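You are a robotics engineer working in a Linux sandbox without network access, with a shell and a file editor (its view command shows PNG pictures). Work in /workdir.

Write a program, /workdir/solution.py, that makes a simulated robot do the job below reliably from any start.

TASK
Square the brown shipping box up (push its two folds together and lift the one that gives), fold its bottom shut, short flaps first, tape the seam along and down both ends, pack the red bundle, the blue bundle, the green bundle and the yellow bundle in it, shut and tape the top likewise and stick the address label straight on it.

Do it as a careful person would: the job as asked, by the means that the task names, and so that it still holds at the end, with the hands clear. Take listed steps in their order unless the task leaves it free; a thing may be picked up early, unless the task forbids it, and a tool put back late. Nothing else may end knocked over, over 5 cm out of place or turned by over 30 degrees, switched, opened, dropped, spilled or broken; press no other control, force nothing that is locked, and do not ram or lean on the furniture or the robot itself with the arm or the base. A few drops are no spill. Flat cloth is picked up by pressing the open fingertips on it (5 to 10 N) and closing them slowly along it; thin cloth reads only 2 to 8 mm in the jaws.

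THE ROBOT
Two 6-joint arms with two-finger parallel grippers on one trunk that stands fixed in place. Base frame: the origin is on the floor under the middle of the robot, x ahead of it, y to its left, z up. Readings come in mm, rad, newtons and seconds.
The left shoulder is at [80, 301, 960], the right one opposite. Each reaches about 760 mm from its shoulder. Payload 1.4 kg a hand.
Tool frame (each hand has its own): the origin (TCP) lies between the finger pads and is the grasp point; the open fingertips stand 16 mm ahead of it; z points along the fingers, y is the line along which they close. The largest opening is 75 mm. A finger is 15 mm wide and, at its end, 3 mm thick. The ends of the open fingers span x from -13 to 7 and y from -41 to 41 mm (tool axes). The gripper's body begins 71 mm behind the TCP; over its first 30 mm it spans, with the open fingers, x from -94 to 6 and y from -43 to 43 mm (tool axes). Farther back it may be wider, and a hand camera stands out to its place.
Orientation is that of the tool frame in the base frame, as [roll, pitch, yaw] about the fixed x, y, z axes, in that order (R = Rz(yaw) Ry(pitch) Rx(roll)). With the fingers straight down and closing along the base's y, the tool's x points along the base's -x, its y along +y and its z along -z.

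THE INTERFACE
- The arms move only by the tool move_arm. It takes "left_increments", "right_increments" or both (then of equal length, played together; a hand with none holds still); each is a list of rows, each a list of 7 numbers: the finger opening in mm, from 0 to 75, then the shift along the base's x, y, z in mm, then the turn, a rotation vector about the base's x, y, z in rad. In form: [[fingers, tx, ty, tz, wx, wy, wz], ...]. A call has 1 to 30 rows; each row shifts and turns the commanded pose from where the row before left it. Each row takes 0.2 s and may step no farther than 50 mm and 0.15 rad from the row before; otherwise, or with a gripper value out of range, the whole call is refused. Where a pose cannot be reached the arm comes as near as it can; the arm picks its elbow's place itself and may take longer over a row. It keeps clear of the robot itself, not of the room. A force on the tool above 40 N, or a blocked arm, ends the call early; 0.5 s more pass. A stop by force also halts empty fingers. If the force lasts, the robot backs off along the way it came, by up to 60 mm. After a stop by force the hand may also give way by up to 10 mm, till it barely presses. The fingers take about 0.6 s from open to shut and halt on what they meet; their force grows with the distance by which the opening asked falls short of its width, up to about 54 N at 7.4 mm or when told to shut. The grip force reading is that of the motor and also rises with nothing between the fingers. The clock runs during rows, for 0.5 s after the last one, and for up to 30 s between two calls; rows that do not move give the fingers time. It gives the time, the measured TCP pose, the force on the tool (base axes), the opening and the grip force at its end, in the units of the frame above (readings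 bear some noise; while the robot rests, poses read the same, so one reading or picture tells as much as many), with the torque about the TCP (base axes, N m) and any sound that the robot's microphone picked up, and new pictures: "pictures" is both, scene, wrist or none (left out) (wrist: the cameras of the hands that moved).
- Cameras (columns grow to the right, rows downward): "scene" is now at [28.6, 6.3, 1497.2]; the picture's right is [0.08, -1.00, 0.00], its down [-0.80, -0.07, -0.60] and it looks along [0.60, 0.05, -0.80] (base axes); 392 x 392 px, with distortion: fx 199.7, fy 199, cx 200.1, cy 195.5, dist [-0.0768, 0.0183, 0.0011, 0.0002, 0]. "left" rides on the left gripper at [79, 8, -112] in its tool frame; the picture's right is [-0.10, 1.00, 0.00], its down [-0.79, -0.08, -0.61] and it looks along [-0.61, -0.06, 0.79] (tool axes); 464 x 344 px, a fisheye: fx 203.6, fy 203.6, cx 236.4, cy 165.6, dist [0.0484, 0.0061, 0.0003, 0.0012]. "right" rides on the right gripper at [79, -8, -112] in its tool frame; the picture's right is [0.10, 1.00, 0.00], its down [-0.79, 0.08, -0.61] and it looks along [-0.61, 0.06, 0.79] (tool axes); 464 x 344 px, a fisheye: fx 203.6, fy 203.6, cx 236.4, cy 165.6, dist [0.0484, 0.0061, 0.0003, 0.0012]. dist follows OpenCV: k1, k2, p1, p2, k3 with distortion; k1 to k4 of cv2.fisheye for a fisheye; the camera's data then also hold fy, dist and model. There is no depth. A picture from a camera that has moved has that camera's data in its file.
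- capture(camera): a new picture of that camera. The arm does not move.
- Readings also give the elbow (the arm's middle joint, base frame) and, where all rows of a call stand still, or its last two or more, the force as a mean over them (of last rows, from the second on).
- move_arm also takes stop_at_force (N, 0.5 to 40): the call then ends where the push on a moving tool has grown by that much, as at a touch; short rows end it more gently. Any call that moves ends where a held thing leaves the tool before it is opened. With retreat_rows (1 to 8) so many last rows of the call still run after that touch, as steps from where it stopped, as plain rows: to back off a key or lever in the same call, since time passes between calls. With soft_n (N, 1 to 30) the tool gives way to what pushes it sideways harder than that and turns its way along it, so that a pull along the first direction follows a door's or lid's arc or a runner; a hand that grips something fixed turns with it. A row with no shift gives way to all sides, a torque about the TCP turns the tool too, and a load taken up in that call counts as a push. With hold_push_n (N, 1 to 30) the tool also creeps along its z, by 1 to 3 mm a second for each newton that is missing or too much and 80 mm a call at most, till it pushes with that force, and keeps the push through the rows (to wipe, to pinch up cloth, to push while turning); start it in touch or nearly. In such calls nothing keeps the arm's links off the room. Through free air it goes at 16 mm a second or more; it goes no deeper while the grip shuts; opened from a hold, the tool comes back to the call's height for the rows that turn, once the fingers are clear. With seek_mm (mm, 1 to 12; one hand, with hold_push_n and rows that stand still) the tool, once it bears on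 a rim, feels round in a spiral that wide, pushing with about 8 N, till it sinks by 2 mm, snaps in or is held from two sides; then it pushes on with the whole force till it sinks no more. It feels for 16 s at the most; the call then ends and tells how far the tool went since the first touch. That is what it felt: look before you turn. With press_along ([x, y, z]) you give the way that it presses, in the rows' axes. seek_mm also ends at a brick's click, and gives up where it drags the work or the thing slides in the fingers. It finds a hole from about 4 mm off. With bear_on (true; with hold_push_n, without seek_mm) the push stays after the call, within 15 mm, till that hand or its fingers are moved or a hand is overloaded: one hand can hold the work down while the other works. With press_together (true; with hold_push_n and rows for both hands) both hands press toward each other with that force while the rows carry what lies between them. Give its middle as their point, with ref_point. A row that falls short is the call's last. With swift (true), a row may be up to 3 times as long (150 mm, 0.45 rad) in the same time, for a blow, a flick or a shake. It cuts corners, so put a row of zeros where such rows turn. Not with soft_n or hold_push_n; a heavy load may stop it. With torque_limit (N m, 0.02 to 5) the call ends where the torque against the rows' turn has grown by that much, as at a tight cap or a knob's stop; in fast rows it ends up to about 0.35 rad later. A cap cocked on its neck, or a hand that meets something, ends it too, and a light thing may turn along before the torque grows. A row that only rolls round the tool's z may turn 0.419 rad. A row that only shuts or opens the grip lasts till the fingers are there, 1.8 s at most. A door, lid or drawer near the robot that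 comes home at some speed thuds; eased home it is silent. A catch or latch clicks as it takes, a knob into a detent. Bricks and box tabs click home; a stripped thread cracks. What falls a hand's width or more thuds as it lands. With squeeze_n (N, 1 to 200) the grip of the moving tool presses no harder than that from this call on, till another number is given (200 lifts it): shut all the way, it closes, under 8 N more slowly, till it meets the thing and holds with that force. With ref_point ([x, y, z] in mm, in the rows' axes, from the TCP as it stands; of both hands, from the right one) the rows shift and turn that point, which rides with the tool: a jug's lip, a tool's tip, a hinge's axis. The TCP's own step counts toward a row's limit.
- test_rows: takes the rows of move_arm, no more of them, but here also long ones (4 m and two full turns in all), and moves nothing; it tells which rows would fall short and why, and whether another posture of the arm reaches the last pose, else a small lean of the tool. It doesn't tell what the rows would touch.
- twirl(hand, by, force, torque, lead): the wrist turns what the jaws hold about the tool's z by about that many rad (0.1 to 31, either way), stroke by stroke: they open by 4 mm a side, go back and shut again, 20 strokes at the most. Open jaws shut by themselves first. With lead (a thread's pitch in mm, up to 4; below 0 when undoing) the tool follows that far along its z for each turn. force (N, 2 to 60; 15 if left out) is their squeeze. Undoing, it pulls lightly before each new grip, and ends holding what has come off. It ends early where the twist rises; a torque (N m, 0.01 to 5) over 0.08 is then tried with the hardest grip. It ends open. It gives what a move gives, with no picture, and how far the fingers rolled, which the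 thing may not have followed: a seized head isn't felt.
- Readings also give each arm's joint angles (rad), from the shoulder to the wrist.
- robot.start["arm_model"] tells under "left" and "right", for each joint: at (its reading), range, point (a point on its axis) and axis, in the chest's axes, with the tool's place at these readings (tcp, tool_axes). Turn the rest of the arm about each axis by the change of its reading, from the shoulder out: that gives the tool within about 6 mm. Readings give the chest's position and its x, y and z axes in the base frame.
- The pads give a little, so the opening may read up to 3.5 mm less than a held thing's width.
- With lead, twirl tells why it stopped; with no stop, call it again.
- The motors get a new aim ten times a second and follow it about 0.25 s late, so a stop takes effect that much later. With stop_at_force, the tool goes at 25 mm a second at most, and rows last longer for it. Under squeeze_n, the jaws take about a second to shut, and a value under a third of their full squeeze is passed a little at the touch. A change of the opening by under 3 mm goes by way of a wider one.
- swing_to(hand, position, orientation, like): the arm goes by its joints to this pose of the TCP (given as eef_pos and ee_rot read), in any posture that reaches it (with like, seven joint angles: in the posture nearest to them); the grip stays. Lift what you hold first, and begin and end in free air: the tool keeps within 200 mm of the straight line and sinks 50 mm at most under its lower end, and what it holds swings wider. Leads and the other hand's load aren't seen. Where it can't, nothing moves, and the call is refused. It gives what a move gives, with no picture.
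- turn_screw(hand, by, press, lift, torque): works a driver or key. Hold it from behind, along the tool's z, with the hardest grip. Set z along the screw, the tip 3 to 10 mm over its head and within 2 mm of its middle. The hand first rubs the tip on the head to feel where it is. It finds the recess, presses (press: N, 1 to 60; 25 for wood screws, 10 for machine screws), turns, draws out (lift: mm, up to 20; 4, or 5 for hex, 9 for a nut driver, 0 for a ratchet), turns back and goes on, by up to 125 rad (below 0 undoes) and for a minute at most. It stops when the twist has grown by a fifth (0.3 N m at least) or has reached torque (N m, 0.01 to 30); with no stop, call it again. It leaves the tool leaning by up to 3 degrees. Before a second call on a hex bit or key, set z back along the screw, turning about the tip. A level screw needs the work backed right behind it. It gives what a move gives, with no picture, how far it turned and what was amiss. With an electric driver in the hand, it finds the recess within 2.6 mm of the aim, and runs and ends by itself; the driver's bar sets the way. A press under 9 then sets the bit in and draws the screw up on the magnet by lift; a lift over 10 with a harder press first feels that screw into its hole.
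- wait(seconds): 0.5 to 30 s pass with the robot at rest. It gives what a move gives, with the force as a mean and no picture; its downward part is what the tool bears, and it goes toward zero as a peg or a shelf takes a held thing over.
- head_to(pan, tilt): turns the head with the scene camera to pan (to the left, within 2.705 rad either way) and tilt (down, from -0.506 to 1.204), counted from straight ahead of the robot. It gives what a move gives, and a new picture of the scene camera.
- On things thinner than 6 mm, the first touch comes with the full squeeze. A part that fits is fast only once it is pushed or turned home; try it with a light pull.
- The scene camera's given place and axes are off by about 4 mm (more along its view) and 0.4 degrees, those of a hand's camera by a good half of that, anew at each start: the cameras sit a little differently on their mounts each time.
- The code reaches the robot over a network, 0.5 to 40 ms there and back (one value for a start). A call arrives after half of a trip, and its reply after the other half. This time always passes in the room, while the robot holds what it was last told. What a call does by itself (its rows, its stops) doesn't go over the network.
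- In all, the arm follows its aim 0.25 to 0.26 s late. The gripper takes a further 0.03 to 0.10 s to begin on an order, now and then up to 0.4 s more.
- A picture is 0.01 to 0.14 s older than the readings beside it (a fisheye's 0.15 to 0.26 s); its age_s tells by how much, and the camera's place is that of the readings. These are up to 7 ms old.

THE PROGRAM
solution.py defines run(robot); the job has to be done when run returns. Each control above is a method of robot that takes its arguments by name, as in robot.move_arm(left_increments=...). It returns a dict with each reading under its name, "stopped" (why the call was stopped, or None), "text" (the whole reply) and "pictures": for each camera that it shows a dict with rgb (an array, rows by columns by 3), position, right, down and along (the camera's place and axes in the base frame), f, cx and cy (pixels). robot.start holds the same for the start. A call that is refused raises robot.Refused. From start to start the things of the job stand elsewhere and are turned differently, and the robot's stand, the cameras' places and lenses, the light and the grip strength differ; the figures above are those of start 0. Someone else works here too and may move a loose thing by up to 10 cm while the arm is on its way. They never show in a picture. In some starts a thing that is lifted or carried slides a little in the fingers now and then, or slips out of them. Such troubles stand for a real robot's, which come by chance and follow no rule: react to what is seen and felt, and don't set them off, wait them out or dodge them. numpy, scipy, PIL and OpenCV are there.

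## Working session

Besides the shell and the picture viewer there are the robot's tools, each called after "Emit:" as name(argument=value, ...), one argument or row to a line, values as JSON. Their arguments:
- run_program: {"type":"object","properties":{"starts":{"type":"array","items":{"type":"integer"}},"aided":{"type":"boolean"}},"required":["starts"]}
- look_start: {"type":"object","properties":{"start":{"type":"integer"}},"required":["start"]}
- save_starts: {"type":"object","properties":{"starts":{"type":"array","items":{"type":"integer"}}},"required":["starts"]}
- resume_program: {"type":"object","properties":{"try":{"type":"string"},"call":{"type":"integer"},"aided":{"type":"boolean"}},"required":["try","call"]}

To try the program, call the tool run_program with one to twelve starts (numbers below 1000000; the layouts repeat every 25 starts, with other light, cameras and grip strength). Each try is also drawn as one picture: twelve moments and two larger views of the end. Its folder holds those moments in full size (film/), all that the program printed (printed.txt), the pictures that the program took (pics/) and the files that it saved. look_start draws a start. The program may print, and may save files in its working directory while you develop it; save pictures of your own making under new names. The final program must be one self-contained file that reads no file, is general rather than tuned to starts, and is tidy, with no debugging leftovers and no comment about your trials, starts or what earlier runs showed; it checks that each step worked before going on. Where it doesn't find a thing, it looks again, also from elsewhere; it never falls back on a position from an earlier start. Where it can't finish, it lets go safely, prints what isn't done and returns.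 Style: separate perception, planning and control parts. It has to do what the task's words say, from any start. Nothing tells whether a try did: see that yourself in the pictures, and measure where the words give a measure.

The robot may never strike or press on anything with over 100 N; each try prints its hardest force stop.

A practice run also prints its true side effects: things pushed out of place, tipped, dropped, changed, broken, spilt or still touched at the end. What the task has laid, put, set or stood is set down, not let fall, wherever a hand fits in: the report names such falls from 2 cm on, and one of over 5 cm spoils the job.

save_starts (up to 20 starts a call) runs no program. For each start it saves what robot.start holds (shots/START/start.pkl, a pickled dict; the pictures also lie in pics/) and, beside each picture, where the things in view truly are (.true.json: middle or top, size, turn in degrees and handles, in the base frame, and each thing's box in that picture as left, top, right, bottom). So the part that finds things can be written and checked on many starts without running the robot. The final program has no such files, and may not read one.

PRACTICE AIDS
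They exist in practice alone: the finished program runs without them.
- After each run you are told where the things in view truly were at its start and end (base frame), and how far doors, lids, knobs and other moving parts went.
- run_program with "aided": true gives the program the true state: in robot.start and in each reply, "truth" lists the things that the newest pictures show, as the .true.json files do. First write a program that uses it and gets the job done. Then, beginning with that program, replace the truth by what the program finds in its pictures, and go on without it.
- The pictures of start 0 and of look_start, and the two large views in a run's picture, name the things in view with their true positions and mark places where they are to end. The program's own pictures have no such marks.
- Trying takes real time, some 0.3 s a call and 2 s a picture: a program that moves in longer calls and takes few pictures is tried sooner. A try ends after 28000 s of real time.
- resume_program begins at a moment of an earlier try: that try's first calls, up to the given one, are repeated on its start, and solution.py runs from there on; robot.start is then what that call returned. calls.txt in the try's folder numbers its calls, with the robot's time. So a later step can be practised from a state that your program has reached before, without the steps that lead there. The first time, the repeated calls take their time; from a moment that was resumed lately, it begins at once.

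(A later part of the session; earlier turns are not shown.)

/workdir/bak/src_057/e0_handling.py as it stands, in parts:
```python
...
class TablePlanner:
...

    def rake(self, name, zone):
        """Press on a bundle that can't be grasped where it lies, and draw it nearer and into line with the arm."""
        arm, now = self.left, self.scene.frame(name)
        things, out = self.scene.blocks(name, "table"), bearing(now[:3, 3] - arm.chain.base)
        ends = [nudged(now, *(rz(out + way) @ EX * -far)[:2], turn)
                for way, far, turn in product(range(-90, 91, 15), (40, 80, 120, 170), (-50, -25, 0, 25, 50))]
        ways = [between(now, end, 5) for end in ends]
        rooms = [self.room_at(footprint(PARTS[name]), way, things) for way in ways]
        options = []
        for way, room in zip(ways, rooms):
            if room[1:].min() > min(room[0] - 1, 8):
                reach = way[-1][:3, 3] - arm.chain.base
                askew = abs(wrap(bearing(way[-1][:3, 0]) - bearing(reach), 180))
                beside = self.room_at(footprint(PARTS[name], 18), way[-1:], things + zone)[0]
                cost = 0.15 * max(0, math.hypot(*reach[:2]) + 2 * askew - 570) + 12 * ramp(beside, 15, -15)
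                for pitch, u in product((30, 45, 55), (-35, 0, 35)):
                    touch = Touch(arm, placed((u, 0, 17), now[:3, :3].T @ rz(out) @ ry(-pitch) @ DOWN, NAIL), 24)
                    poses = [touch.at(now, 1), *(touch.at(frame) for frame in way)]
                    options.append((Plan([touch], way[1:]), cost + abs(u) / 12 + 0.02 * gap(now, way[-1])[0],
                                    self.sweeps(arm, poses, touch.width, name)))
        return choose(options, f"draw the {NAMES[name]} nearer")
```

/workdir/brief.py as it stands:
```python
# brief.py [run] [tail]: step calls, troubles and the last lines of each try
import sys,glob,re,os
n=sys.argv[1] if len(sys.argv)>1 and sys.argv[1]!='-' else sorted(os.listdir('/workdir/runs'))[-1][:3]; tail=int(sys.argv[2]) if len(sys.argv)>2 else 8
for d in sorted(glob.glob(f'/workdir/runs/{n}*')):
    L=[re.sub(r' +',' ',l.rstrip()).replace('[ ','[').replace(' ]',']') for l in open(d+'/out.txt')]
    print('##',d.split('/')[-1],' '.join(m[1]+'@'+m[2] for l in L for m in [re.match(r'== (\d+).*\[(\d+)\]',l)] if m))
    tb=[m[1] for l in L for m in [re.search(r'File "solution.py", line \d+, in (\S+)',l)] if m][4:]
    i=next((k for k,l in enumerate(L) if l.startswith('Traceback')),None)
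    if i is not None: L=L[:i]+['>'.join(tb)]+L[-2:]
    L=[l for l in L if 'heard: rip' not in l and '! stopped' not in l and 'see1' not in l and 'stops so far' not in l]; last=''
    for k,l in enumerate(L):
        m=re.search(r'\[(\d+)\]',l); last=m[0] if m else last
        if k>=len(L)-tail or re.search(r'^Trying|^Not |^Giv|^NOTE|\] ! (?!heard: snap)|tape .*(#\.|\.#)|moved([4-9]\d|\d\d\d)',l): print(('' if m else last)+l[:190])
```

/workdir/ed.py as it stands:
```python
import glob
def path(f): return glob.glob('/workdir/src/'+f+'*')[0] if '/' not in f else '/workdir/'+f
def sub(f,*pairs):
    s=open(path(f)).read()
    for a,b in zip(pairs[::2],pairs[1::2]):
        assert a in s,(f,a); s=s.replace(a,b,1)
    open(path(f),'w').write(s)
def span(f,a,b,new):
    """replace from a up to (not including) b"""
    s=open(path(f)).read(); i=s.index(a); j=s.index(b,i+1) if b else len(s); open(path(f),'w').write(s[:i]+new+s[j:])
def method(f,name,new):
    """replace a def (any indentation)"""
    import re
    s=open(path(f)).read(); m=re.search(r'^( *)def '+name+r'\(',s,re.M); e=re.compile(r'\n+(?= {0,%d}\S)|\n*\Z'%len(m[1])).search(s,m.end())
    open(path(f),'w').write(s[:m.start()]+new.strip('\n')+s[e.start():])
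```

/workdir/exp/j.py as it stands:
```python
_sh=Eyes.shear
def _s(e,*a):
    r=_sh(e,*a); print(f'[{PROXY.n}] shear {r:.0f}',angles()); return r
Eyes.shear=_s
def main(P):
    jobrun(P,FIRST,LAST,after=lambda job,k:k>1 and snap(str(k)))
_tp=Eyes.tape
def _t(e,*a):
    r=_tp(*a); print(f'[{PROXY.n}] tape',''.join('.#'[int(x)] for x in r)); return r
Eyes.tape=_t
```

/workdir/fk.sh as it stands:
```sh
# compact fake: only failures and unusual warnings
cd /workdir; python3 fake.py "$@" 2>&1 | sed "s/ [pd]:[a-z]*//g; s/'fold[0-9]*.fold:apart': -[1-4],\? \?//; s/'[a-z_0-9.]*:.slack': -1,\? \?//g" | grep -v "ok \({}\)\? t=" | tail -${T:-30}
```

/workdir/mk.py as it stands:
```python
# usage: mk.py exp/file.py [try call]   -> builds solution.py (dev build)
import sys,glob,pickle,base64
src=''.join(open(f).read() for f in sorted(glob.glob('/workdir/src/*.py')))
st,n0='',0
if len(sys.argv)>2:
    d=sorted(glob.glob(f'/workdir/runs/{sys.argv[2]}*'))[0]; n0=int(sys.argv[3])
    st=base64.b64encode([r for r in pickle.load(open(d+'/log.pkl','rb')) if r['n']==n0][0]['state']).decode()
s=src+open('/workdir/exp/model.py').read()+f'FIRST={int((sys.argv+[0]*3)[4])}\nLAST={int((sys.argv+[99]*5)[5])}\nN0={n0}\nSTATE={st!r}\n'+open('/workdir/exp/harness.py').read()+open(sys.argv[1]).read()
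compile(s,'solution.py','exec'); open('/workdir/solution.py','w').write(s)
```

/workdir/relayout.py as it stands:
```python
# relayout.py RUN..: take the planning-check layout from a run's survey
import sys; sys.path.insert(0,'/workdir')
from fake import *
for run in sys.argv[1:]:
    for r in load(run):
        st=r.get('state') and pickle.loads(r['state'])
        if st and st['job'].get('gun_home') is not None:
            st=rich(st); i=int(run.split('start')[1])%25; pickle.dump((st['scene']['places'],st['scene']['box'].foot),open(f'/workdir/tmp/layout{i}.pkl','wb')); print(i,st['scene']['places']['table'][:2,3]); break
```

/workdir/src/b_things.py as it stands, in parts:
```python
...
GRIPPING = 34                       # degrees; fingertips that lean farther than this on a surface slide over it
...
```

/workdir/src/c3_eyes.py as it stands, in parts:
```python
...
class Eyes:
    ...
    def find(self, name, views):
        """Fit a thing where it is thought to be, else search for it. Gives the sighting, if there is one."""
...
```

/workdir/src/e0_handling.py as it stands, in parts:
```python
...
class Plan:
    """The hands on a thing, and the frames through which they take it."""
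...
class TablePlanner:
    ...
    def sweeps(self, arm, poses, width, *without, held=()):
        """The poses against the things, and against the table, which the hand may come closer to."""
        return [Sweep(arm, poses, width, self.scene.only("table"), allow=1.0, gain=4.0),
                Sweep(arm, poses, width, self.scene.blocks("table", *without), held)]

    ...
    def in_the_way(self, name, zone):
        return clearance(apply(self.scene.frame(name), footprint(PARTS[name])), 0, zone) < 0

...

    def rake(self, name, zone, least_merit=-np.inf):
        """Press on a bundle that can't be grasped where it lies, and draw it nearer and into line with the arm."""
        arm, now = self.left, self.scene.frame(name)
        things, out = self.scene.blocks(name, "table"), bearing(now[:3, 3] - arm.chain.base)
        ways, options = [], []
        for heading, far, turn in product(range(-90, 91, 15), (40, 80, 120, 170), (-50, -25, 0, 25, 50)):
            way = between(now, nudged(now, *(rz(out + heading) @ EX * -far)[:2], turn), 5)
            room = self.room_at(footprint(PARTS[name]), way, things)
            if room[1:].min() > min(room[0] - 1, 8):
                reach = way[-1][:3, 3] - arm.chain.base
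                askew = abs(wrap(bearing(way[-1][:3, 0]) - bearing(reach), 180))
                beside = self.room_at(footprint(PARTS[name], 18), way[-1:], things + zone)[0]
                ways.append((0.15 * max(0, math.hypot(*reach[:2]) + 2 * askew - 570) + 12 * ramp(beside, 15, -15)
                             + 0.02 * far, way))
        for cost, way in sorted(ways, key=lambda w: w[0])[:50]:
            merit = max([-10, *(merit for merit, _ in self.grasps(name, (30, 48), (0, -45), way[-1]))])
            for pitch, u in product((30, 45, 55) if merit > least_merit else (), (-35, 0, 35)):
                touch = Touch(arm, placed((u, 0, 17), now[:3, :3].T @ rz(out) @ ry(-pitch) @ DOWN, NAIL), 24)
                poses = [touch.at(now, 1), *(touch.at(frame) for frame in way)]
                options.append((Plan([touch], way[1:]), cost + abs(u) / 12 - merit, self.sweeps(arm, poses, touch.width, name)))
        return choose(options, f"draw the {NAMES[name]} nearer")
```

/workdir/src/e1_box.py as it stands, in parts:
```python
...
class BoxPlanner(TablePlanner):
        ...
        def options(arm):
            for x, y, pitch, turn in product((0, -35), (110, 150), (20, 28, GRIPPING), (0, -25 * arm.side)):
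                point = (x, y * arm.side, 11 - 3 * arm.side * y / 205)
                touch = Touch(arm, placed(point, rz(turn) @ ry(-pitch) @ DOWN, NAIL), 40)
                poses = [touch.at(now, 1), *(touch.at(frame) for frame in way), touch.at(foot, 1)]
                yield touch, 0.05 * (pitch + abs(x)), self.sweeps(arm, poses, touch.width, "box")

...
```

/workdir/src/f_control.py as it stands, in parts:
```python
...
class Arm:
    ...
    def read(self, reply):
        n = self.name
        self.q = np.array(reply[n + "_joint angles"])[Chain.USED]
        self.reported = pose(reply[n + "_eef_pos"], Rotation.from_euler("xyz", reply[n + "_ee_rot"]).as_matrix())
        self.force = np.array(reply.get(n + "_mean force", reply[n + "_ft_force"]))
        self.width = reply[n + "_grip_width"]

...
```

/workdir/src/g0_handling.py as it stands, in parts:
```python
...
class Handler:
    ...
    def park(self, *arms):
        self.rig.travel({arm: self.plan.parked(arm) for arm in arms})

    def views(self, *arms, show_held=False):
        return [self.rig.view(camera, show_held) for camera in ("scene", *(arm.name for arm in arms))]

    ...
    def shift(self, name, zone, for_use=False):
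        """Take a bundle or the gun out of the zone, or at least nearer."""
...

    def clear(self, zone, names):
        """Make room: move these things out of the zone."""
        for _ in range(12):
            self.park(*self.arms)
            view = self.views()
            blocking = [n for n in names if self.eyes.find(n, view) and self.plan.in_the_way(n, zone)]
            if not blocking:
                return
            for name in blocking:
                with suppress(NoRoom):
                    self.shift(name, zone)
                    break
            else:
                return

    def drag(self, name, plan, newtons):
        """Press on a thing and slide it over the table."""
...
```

View /workdir/tmp/a.png

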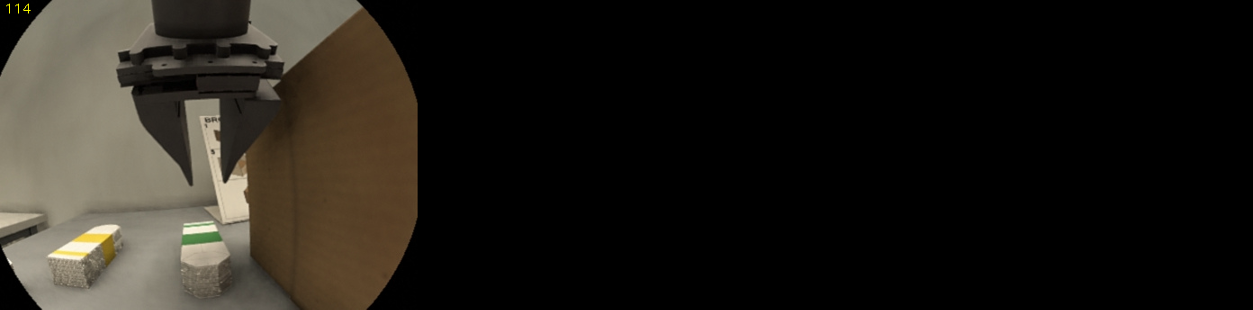

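```bash
cd /workdir
cat > /tmp/e.py <<'EOF'
exec(open('/workdir/ed.py').read())
sub('e0','def rake(self, name, zone, least_merit=-np.inf):','def rake(self, name, zone):','product((30, 45, 55) if merit > least_merit else (), (-35, 0, 35))','product((30, 38, 45, 50), (-48, -25, 0, 25, 48))',
'''                options.append((Plan([touch], way[1:]), cost + abs(u) / 12 - merit, self.sweeps(arm, poses, touch.width, name)))
''','''                odd = abs(u) / 12 + np.interp(pitch, (GRIPPING, 45, 50), (0, 5, 30))
                options.append((Plan([touch], way[1:]), cost + odd - merit, self.sweeps(arm, poses, touch.width, name)))
''')
method('g0','clear','''
    def clear(self, zone, names):
        """Make room: move these things out of the zone, as far as that can be done."""
        shifts = dict.fromkeys(names, 0)
        while True:
            self.park(*self.arms)
            view = self.views()
            blocking = [n for n in names if self.eyes.find(n, view) and self.plan.in_the_way(n, zone) and shifts[n] < 3]
            for name in sorted(blocking, key=shifts.get):
                with suppress(NoRoom):
                    self.shift(name, zone)
                    shifts[name] += 1
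                    break
            else:
                return
''')
EOF
python3 /tmp/e.py; sh fk.sh 3 4 12 13; python3 mk.py exp/j.py
```

```text
3/0 ok RAKE45 {} t=757 cpu=45
```

Emit:
run_program(
  starts=[1,4,11,12,13,14],
  aided=true,
)

```text
start 1: the program ran to its end; ended at 1100 s after 687 calls; force stops 0; side effects: ct label is still touched; picture: runs/059_start1/film.png
truly, at the start (base frame, mm): red bundle middle [452.0, 400.0, 757.0], turned 2.0 degrees; brown shipping box inside top [454.0, 226.0, 828.0], turned -91.0 degrees; blue bundle middle [502.0, 543.0, 757.0], turned 126.0 degrees; green bundle middle [739.0, 366.0, 757.0], turned -144.0 degrees; yellow bundle middle [625.0, 480.0, 757.0], turned 85.0 degrees; address label middle [511.0, -349.0, 815.0], turned -108.0 degrees; brown shipping box back bottom flap middle [402.0, 57.0, 752.0], turned to 0.0 degrees (shut 90.0, open 0.0); brown shipping box back wall middle [496.0, 55.0, 752.0], turned to 178.0 degrees (shut 90.0, open 0.0); brown shipping box front bottom flap middle [404.0, 227.0, 742.0], turned to 0.0 degrees (shut 90.0, open 0.0); brown shipping box left bottom flap middle [409.0, 262.0, 749.0], turned to 0.0 degrees (shut 90.0, open 0.0); brown shipping box back top flap middle [590.0, 54.0, 752.0], turned to 0.0 degrees (shut 90.0, open 0.0); brown shipping box left wall middle [499.0, 260.0, 749.0], turned to 2.0 degrees (shut 90.0, open 0.0); blue tape gun middle [565.0, -145.0, 769.0], turned -6.0 degrees; brown shipping box left top flap middle [589.0, 259.0, 749.0], turned to 0.0 degrees (shut 90.0, open 0.0)
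truly, at the end (base frame, mm): brown shipping box middle [447.0, 9.0, 792.0], turned 159.0 degrees; red bundle middle [532.0, 118.0, 764.0], turned -20.0 degrees; brown shipping box inside top [479.0, 90.0, 748.0], turned 159.0 degrees; blue bundle middle [511.0, 50.0, 764.0], turned -18.0 degrees; green bundle middle [538.0, 115.0, 798.0], turned 160.0 degrees; yellow bundle middle [516.0, 49.0, 798.0], turned -20.0 degrees; address label middle [191.0, -569.0, 939.0], turned -51.0 degrees
truly, parts that move: brown shipping box back bottom flap turns from 90 (shut) to 0 (open) degrees: 0 at the start, -1.5 to 90.3 on the way, 90 at the end; brown shipping box back wall turns from 90 (shut) to 0 (open) degrees: 178 at the start, 45 to 178 on the way, 92.2 at the end; brown shipping box front bottom flap turns from 90 (shut) to 0 (open) degrees: 0 at the start, -1.4 to 90.3 on the way, 90 at the end; brown shipping box left bottom flap turns from 90 (shut) to 0 (open) degrees: 0 at the start, 0 to 152.2 on the way, 89.7 at the end; brown shipping box back top flap turns from 90 (shut) to 0 (open) degrees: 0 at the start, -9.9 to 90.3 on the way, 90.2 at the end; brown shipping box left wall turns from 90 (shut) to 0 (open) degrees: 2 at the start, 2 to 135 on the way, 87.8 at the end; brown shipping box left top flap turns from 90 (shut) to 0 (open) degrees: 0 at the start, 0 to 105.2 on the way, 89.9 at the end; brown shipping box front top flap turns from 90 (shut) to 0 (open) degrees: 0 at the start, -1.2 to 90.3 on the way, 89.8 at the end

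start 4: the program ran to its end; ended at 1072 s after 673 calls; force stops 0; side effects: none; picture: runs/059_start4/film.png
truly, at the start (base frame, mm): red bundle middle [454.0, 350.0, 757.0], turned 14.0 degrees; brown shipping box inside top [445.0, 159.0, 828.0], turned -88.0 degrees; blue bundle middle [510.0, 534.0, 757.0], turned 108.0 degrees; green bundle middle [744.0, 361.0, 757.0], turned 179.0 degrees; yellow bundle middle [689.0, 492.0, 757.0], turned -36.0 degrees; address label middle [548.0, -399.0, 815.0], turned -100.0 degrees; brown shipping box back bottom flap middle [403.0, -13.0, 752.0], turned to 0.0 degrees (shut 90.0, open 0.0); brown shipping box front bottom flap middle [396.0, 157.0, 742.0], turned to 0.0 degrees (shut 90.0, open 0.0); brown shipping box left bottom flap middle [398.0, 192.0, 749.0], turned to 0.0 degrees (shut 90.0, open 0.0); brown shipping box back wall middle [496.0, -9.0, 752.0], turned to 178.0 degrees (shut 90.0, open 0.0); brown shipping box left wall middle [488.0, 196.0, 749.0], turned to 2.0 degrees (shut 90.0, open 0.0); brown shipping box back top flap middle [590.0, -6.0, 752.0], turned to 0.0 degrees (shut 90.0, open 0.0); brown shipping box left top flap middle [578.0, 199.0, 749.0], turned to 0.0 degrees (shut 90.0, open 0.0); blue tape gun middle [571.0, -214.0, 769.0], turned -1.0 degrees
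truly, at the end (base frame, mm): brown shipping box middle [430.0, -63.0, 792.0], turned 152.0 degrees; red bundle middle [532.0, 34.0, 764.0], turned -26.0 degrees; blue bundle middle [497.0, -30.0, 764.0], turned -27.0 degrees; green bundle middle [534.0, 33.0, 798.0], turned 154.0 degrees; yellow bundle middle [503.0, -31.0, 798.0], turned -26.0 degrees; address label middle [185.0, -565.0, 926.0], turned -45.0 degrees; blue tape gun middle [415.0, -404.0, 769.0], turned 82.0 degrees
truly, parts that move: brown shipping box back bottom flap turns from 90 (shut) to 0 (open) degrees: 0 at the start, -1.4 to 90.3 on the way, 90 at the end; brown shipping box front bottom flap turns from 90 (shut) to 0 (open) degrees: 0 at the start, -1.4 to 90.3 on the way, 90 at the end; brown shipping box left bottom flap turns from 90 (shut) to 0 (open) degrees: 0 at the start, -0.6 to 151 on the way, 89.7 at the end; brown shipping box back wall turns from 90 (shut) to 0 (open) degrees: 178 at the start, 45 to 178 on the way, 92.2 at the end; brown shipping box left wall turns from 90 (shut) to 0 (open) degrees: 2 at the start, 2 to 102.7 on the way, 87.8 at the end; brown shipping box back top flap turns from 90 (shut) to 0 (open) degrees: 0 at the start, -9.8 to 90.3 on the way, 90.2 at the end; brown shipping box left top flap turns from 90 (shut) to 0 (open) degrees: 0 at the start, -1.1 to 105.2 on the way, 89.9 at the end; brown shipping box front top flap turns from 90 (shut) to 0 (open) degrees: 0 at the start, -1.1 to 90.3 on the way, 90 at the end

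start 11: the program ran to its end; ended at 1043 s after 634 calls; force stops 0; side effects: none; picture: runs/059_start11/film.png
truly, at the start (base frame, mm): red bundle middle [451.0, 224.0, 757.0], turned -163.0 degrees; brown shipping box inside top [415.0, 10.0, 828.0], turned -90.0 degrees; blue bundle middle [369.0, 366.0, 757.0], turned 157.0 degrees; green bundle middle [608.0, 211.0, 757.0], turned -112.0 degrees; yellow bundle middle [552.0, 377.0, 757.0], turned 79.0 degrees; address label middle [435.0, -520.0, 815.0], turned -90.0 degrees; brown shipping box back bottom flap middle [366.0, -160.0, 752.0], turned to 0.0 degrees (shut 90.0, open 0.0); brown shipping box front bottom flap middle [366.0, 10.0, 742.0], turned to 0.0 degrees (shut 90.0, open 0.0); brown shipping box back wall middle [460.0, -160.0, 752.0], turned to 178.0 degrees (shut 90.0, open 0.0); brown shipping box left bottom flap middle [370.0, 45.0, 749.0], turned to 0.0 degrees (shut 90.0, open 0.0); brown shipping box left wall middle [460.0, 45.0, 749.0], turned to 2.0 degrees (shut 90.0, open 0.0); brown shipping box back top flap middle [554.0, -160.0, 752.0], turned to 0.0 degrees (shut 90.0, open 0.0); brown shipping box front top flap middle [554.0, 10.0, 742.0], turned to 0.0 degrees (shut 90.0, open 0.0); brown shipping box left top flap middle [550.0, 45.0, 749.0], turned to 0.0 degrees (shut 90.0, open 0.0); blue tape gun middle [474.0, -376.0, 769.0], turned 2.0 degrees
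truly, at the end (base frame, mm): brown shipping box middle [440.0, 2.0, 792.0], turned 180.0 degrees; red bundle middle [477.0, 137.0, 764.0], turned -179.0 degrees; brown shipping box inside top [441.0, 89.0, 748.0], turned 180.0 degrees; blue bundle middle [478.0, 63.0, 764.0], turned -180.0 degrees; green bundle middle [487.0, 132.0, 798.0], turned -178.0 degrees; yellow bundle middle [489.0, 58.0, 798.0], turned 2.0 degrees; address label middle [435.0, -520.0, 815.0], turned -90.0 degrees; blue tape gun middle [295.0, -672.0, 769.0], turned 15.0 degrees; label feeder middle [461.0, -520.0, 777.0], turned -90.0 degrees
truly, parts that move: brown shipping box back bottom flap turns from 90 (shut) to 0 (open) degrees: 0 at the start, -1.5 to 90.3 on the way, 90 at the end; brown shipping box front bottom flap turns from 90 (shut) to 0 (open) degrees: 0 at the start, -1.4 to 90.3 on the way, 90 at the end; brown shipping box back wall turns from 90 (shut) to 0 (open) degrees: 178 at the start, 45 to 178 on the way, 92.2 at the end; brown shipping box left bottom flap turns from 90 (shut) to 0 (open) degrees: 0 at the start, 0 to 152 on the way, 89.7 at the end; brown shipping box left wall turns from 90 (shut) to 0 (open) degrees: 2 at the start, 2 to 135 on the way, 87.8 at the end; brown shipping box back top flap turns from 90 (shut) to 0 (open) degrees: 0 at the start, -10.3 to 90.3 on the way, 90 at the end; brown shipping box front top flap turns from 90 (shut) to 0 (open) degrees: 0 at the start, -0.8 to 90.3 on the way, 89.9 at the end; brown shipping box left top flap turns from 90 (shut) to 0 (open) degrees: 0 at the start, -0.3 to 105.2 on the way, 89.8 at the end

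start 12: the program ran to its end; ended at 1073 s after 650 calls; force stops 0; side effects: none; picture: runs/059_start12/film.png
truly, at the start (base frame, mm): brown shipping box middle [434.0, 64.0, 742.0], turned -64.0 degrees; red bundle middle [368.0, 257.0, 757.0], turned -5.0 degrees; brown shipping box inside top [394.0, 44.0, 828.0], turned -64.0 degrees; blue bundle middle [410.0, 424.0, 757.0], turned -144.0 degrees; green bundle middle [610.0, 252.0, 757.0], turned -4.0 degrees; yellow bundle middle [635.0, 395.0, 757.0], turned 177.0 degrees; address label middle [553.0, -482.0, 815.0], turned -97.0 degrees; brown shipping box front bottom flap middle [349.0, 22.0, 742.0], turned to 0.0 degrees (shut 90.0, open 0.0); brown shipping box left bottom flap middle [337.0, 56.0, 749.0], turned to 0.0 degrees (shut 90.0, open 0.0); brown shipping box back bottom flap middle [424.0, -130.0, 752.0], turned to 0.0 degrees (shut 90.0, open 0.0); brown shipping box left wall middle [418.0, 95.0, 749.0], turned to 2.0 degrees (shut 90.0, open 0.0); brown shipping box back wall middle [508.0, -89.0, 752.0], turned to 178.0 degrees (shut 90.0, open 0.0); brown shipping box left top flap middle [499.0, 135.0, 749.0], turned to 0.0 degrees (shut 90.0, open 0.0); brown shipping box front top flap middle [518.0, 105.0, 742.0], turned to 0.0 degrees (shut 90.0, open 0.0); brown shipping box back top flap middle [593.0, -48.0, 752.0], turned to 0.0 degrees (shut 90.0, open 0.0)
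truly, at the end (base frame, mm): brown shipping box middle [436.0, 5.0, 792.0], turned 179.0 degrees; red bundle middle [475.0, 139.0, 764.0], turned 3.0 degrees; brown shipping box inside top [438.0, 92.0, 748.0], turned 179.0 degrees; blue bundle middle [475.0, 65.0, 764.0], turned -179.0 degrees; green bundle middle [484.0, 138.0, 798.0], turned 1.0 degrees; yellow bundle middle [487.0, 66.0, 798.0], turned -178.0 degrees; address label middle [553.0, -482.0, 815.0], turned -97.0 degrees; brown shipping box back top flap middle [432.0, 135.0, 843.0], turned to 90.2 degrees (shut 90.0, open 0.0); brown shipping box left top flap middle [513.0, 89.0, 839.0], turned to 89.9 degrees (shut 90.0, open 0.0); brown shipping box front top flap middle [437.0, 48.0, 843.0], turned to 90.0 degrees (shut 90.0, open 0.0); brown shipping box back wall middle [433.0, 179.0, 792.0], turned to 92.2 degrees (shut 90.0, open 0.0); brown shipping box right top flap middle [356.0, 95.0, 839.0], turned to 89.9 degrees (shut 90.0, open 0.0); brown shipping box left wall middle [556.0, 90.0, 792.0], turned to 87.8 degrees (shut 90.0, open 0.0); brown shipping box back bottom flap middle [432.0, 135.0, 742.0], turned to 90.0 degrees (shut 90.0, open 0.0); brown shipping box left bottom flap middle [513.0, 89.0, 745.0], turned to 89.7 degrees (shut 90.0, open 0.0); brown shipping box right wall middle [313.0, 94.0, 792.0], turned to 87.8 degrees (shut 90.0, open 0.0)
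truly, parts that move: brown shipping box front bottom flap turns from 90 (shut) to 0 (open) degrees: 0 at the start, -1.3 to 90.4 on the way, 90 at the end; brown shipping box left bottom flap turns from 90 (shut) to 0 (open) degrees: 0 at the start, 0 to 153.9 on the way, 89.7 at the end; brown shipping box back bottom flap turns from 90 (shut) to 0 (open) degrees: 0 at the start, -1.4 to 90.4 on the way, 90 at the end; brown shipping box left wall turns from 90 (shut) to 0 (open) degrees: 2 at the start, 2 to 135 on the way, 87.8 at the end; brown shipping box back wall turns from 90 (shut) to 0 (open) degrees: 178 at the start, 45 to 178 on the way, 92.2 at the end; brown shipping box left top flap turns from 90 (shut) to 0 (open) degrees: 0 at the start, -2.9 to 105.2 on the way, 89.9 at the end; brown shipping box front top flap turns from 90 (shut) to 0 (open) degrees: 0 at the start, -0.2 to 90.3 on the way, 90 at the end; brown shipping box back top flap turns from 90 (shut) to 0 (open) degrees: 0 at the start, -10.6 to 90.3 on the way, 90.2 at the end

start 13: the program ran to its end; ended at 1000 s after 623 calls; force stops 0; side effects: none; picture: runs/059_start13/film.png
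truly, at the start (base frame, mm): red bundle middle [352.0, 441.0, 757.0], turned -106.0 degrees; brown shipping box inside top [433.0, 191.0, 828.0], turned -86.0 degrees; blue bundle middle [434.0, 594.0, 757.0], turned 23.0 degrees; green bundle middle [673.0, 406.0, 757.0], turned -27.0 degrees; yellow bundle middle [629.0, 528.0, 757.0], turned 4.0 degrees; address label middle [398.0, -340.0, 815.0], turned -84.0 degrees; brown shipping box back bottom flap middle [397.0, 17.0, 752.0], turned to 0.0 degrees (shut 90.0, open 0.0); brown shipping box front bottom flap middle [384.0, 187.0, 742.0], turned to 0.0 degrees (shut 90.0, open 0.0); brown shipping box left bottom flap middle [385.0, 222.0, 749.0], turned to 0.0 degrees (shut 90.0, open 0.0); brown shipping box back wall middle [490.0, 24.0, 752.0], turned to 178.0 degrees (shut 90.0, open 0.0); brown shipping box left wall middle [475.0, 229.0, 749.0], turned to 2.0 degrees (shut 90.0, open 0.0); blue tape gun middle [462.0, -167.0, 769.0], turned -6.0 degrees; brown shipping box back top flap middle [584.0, 31.0, 752.0], turned to 0.0 degrees (shut 90.0, open 0.0); brown shipping box left top flap middle [565.0, 236.0, 749.0], turned to 0.0 degrees (shut 90.0, open 0.0); label feeder middle [424.0, -337.0, 777.0], turned -84.0 degrees
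truly, at the end (base frame, mm): brown shipping box middle [442.0, 2.0, 792.0], turned 179.0 degrees; red bundle middle [478.0, 132.0, 764.0], turned -177.0 degrees; brown shipping box inside top [443.0, 89.0, 748.0], turned 179.0 degrees; blue bundle middle [486.0, 60.0, 764.0], turned 2.0 degrees; green bundle middle [490.0, 133.0, 798.0], turned 2.0 degrees; yellow bundle middle [493.0, 60.0, 798.0], turned 2.0 degrees; address label middle [439.0, 43.0, 845.0], turned -90.0 degrees; label feeder middle [424.0, -337.0, 777.0], turned -84.0 degrees
truly, parts that move: brown shipping box back bottom flap turns from 90 (shut) to 0 (open) degrees: 0 at the start, -1.2 to 90.3 on the way, 90 at the end; brown shipping box front bottom flap turns from 90 (shut) to 0 (open) degrees: 0 at the start, -1.5 to 90.3 on the way, 90 at the end; brown shipping box left bottom flap turns from 90 (shut) to 0 (open) degrees: 0 at the start, 0 to 152.4 on the way, 89.7 at the end; brown shipping box back wall turns from 90 (shut) to 0 (open) degrees: 178 at the start, 45 to 178 on the way, 92.2 at the end; brown shipping box left wall turns from 90 (shut) to 0 (open) degrees: 2 at the start, 2 to 135 on the way, 87.8 at the end; brown shipping box back top flap turns from 90 (shut) to 0 (open) degrees: 0 at the start, -10.2 to 90.3 on the way, 90 at the end; brown shipping box left top flap turns from 90 (shut) to 0 (open) degrees: 0 at the start, 0 to 105.2 on the way, 89.7 at the end; brown shipping box front top flap turns from 90 (shut) to 0 (open) degrees: 0 at the start, -0.7 to 90.3 on the way, 89.7 at the end

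start 14: the program ran to its end; ended at 1033 s after 628 calls; force stops 0; side effects: none; picture: runs/059_start14/film.png
truly, at the start (base frame, mm): red bundle middle [392.0, 443.0, 757.0], turned -12.0 degrees; brown shipping box inside top [471.0, 186.0, 828.0], turned -73.0 degrees; blue bundle middle [421.0, 597.0, 757.0], turned 101.0 degrees; green bundle middle [558.0, 465.0, 757.0], turned 7.0 degrees; yellow bundle middle [558.0, 618.0, 757.0], turned 168.0 degrees; address label middle [535.0, -362.0, 815.0], turned -70.0 degrees; brown shipping box back bottom flap middle [473.0, 9.0, 752.0], turned to 0.0 degrees (shut 90.0, open 0.0); brown shipping box front bottom flap middle [424.0, 172.0, 742.0], turned to 0.0 degrees (shut 90.0, open 0.0); brown shipping box left bottom flap middle [417.0, 206.0, 749.0], turned to 0.0 degrees (shut 90.0, open 0.0); brown shipping box back wall middle [563.0, 36.0, 752.0], turned to 178.0 degrees (shut 90.0, open 0.0); blue tape gun middle [523.0, -163.0, 769.0], turned 5.0 degrees; brown shipping box left wall middle [503.0, 233.0, 749.0], turned to 2.0 degrees (shut 90.0, open 0.0); brown shipping box back top flap middle [653.0, 64.0, 752.0], turned to 0.0 degrees (shut 90.0, open 0.0)
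truly, at the end (base frame, mm): brown shipping box middle [442.0, 4.0, 792.0], turned 179.0 degrees; red bundle middle [480.0, 134.0, 764.0], turned 0.0 degrees; brown shipping box inside top [443.0, 91.0, 748.0], turned 179.0 degrees; blue bundle middle [488.0, 65.0, 764.0], turned 1.0 degrees; green bundle middle [491.0, 135.0, 798.0], turned 1.0 degrees; yellow bundle middle [493.0, 66.0, 798.0], turned -179.0 degrees; address label middle [449.0, 41.0, 845.0], turned -92.0 degrees
truly, parts that move: brown shipping box back bottom flap turns from 90 (shut) to 0 (open) degrees: 0 at the start, -1.5 to 90.3 on the way, 90 at the end; brown shipping box front bottom flap turns from 90 (shut) to 0 (open) degrees: 0 at the start, -1.5 to 90.3 on the way, 90 at the end; brown shipping box left bottom flap turns from 90 (shut) to 0 (open) degrees: 0 at the start, 0 to 155.2 on the way, 89.7 at the end; brown shipping box back wall turns from 90 (shut) to 0 (open) degrees: 178 at the start, 45 to 178 on the way, 92.2 at the end; brown shipping box left wall turns from 90 (shut) to 0 (open) degrees: 2 at the start, 2 to 135 on the way, 87.8 at the end; brown shipping box back top flap turns from 90 (shut) to 0 (open) degrees: 0 at the start, -10.2 to 90.3 on the way, 90 at the end; brown shipping box left top flap turns from 90 (shut) to 0 (open) degrees: 0 at the start, -2.5 to 105.2 on the way, 89.8 at the end; brown shipping box front top flap turns from 90 (shut) to 0 (open) degrees: 0 at the start, -0.4 to 90.3 on the way, 90.1 at the end
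```

```bash
cd /workdir && python3 brief.py 059 | tail -120
```

```text
## 059_start1 0@0 1@31 2@87 3@109 4@125 5@164 6@243 7@300 8@345 9@371 10@418 11@464 12@524 13@605
[286] tape ######..................
[624]Trying again: the label is still on its feeder.
[648] see2 feeder NOT FOUND
[648]Trying again: the label feeder isn't to be seen.
 [661] ! left hand out of reach, approached as far as the arm can: row 5 (row 5: joint 4 at its end (1 is at the shoulder); short by 9.0 mm and 0.0 rad)
[671] see2 feeder NOT FOUND
[676] see2 feeder NOT FOUND
[676]label>approach>locate
[676]<run_path>.Trouble: the label feeder isn't to be seen
[676]END call 687 real 1074 cpu 88
## 059_start11 0@0 1@30 2@101 3@123 4@160 5@197 6@276 7@336 8@379 9@403 10@432 11@461 12@523 13@586
[322] tape #######.................
 [572] ! heard: snap
[585] tape ########################
[586] t=959.3 12: box[406.0, -63.0, 792.0] yaw152.0 tilt90
== 13 sticking the label on [586] t=959
[605] see2 feeder [431 -517] 0 moved1 err[-4 3 0]
[605]label
[605]<run_path>.Spoilt: the label doesn't show straight on the lid
[605]END call 634 real 1062 cpu 102
## 059_start12 0@0 1@30 2@99 3@120 4@154 5@217 6@297 7@336 8@376 9@403 10@431 11@459 12@520 13@583
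[154]Trying again: there is no room or reach to turn the box by a flap.
[322] tape #######.................
[602] see2 feeder [555 -483] -6 moved3 err[2 -1 1]
[602]Trying again: the label is still on its feeder.
[621] see2 feeder [556 -482] -5 moved2 err[3 0 2]
[621]Trying again: the label is still on its feeder.
[640] see2 feeder [555 -482] -6 moved3 err[2 0 1]
[640]label>stick
[640]<run_path>.Trouble: the label is still on its feeder
[640]END call 650 real 1080 cpu 95
## 059_start13 0@0 1@31 2@66 3@87 4@103 5@143 6@205 7@244 8@283 9@312 10@383 11@430 12@492 13@551 14@601
[230] tape #######.................
[329]Trying again: the robot stopped a move (stopped in row 4 (left hand): the held thing left the tool; the commanded pose is now the measured one).
[568] see2 feeder [389 -335] 7 moved8 err[-9 5 1]
[572] see2 feeder [390 -336] 6 moved1 err[-8 4 0]
[601] t=972.0 13: box[442.0, 2.0, 792.0] yaw179.0 tilt90
== 14 putting the tape gun back [601] t=972
[608] see2 gun [566 -287] -96 moved4 err[-4 4 1]
[621] see2 gun [366 -171] -6 moved3 err[-8 5 0]
[623] t=999.7 14: box[442.0, 2.0, 792.0] yaw179.0 tilt90
[623]END call 623 real 1055 cpu 78
## 059_start14 0@0 1@30 2@81 3@103 4@119 5@156 6@248 7@286 8@326 9@353 10@396 11@438 12@499 13@556 14@605
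[171]Trying again: the robot stopped a move (stopped in row 8 (right hand): the held thing left the tool; the commanded pose is now the measured one).
[272] tape #######.................
[366]Trying again: the robot stopped a move (stopped in row 6 (left hand): the held thing left the tool; the commanded pose is now the measured one).
== 13 sticking the label on [556] t=920
[575] see2 feeder [534 -360] 21 moved3 err[-1 2 1]
[605] t=1004.5 13: box[442.0, 4.0, 792.0] yaw179.0 tilt90
== 14 putting the tape gun back [605] t=1004
[612] see2 gun [220 -504] 20 moved5 err[1 -2 2]
[626] see2 gun [436 -184] 5 moved2 err[-2 2 0]
[628] t=1033.4 14: box[442.0, 4.0, 792.0] yaw179.0 tilt90
[628]END call 628 real 1031 cpu 74
## 059_start4 0@0 1@30 2@87 3@109 4@125 5@162 6@239 7@296 8@338 9@367 10@415 11@465 12@526 13@606
[283] tape ######..................
[612]Trying again: the label is still on its feeder.
[631] see2 feeder NOT FOUND
[636] see2 feeder NOT FOUND
[636]Trying again: the label feeder isn't to be seen.
[657] see2 feeder NOT FOUND
[662] see2 feeder NOT FOUND
[662]label>approach>locate
[662]<run_path>.Trouble: the label feeder isn't to be seen
[662]END call 673 real 1082 cpu 79
```

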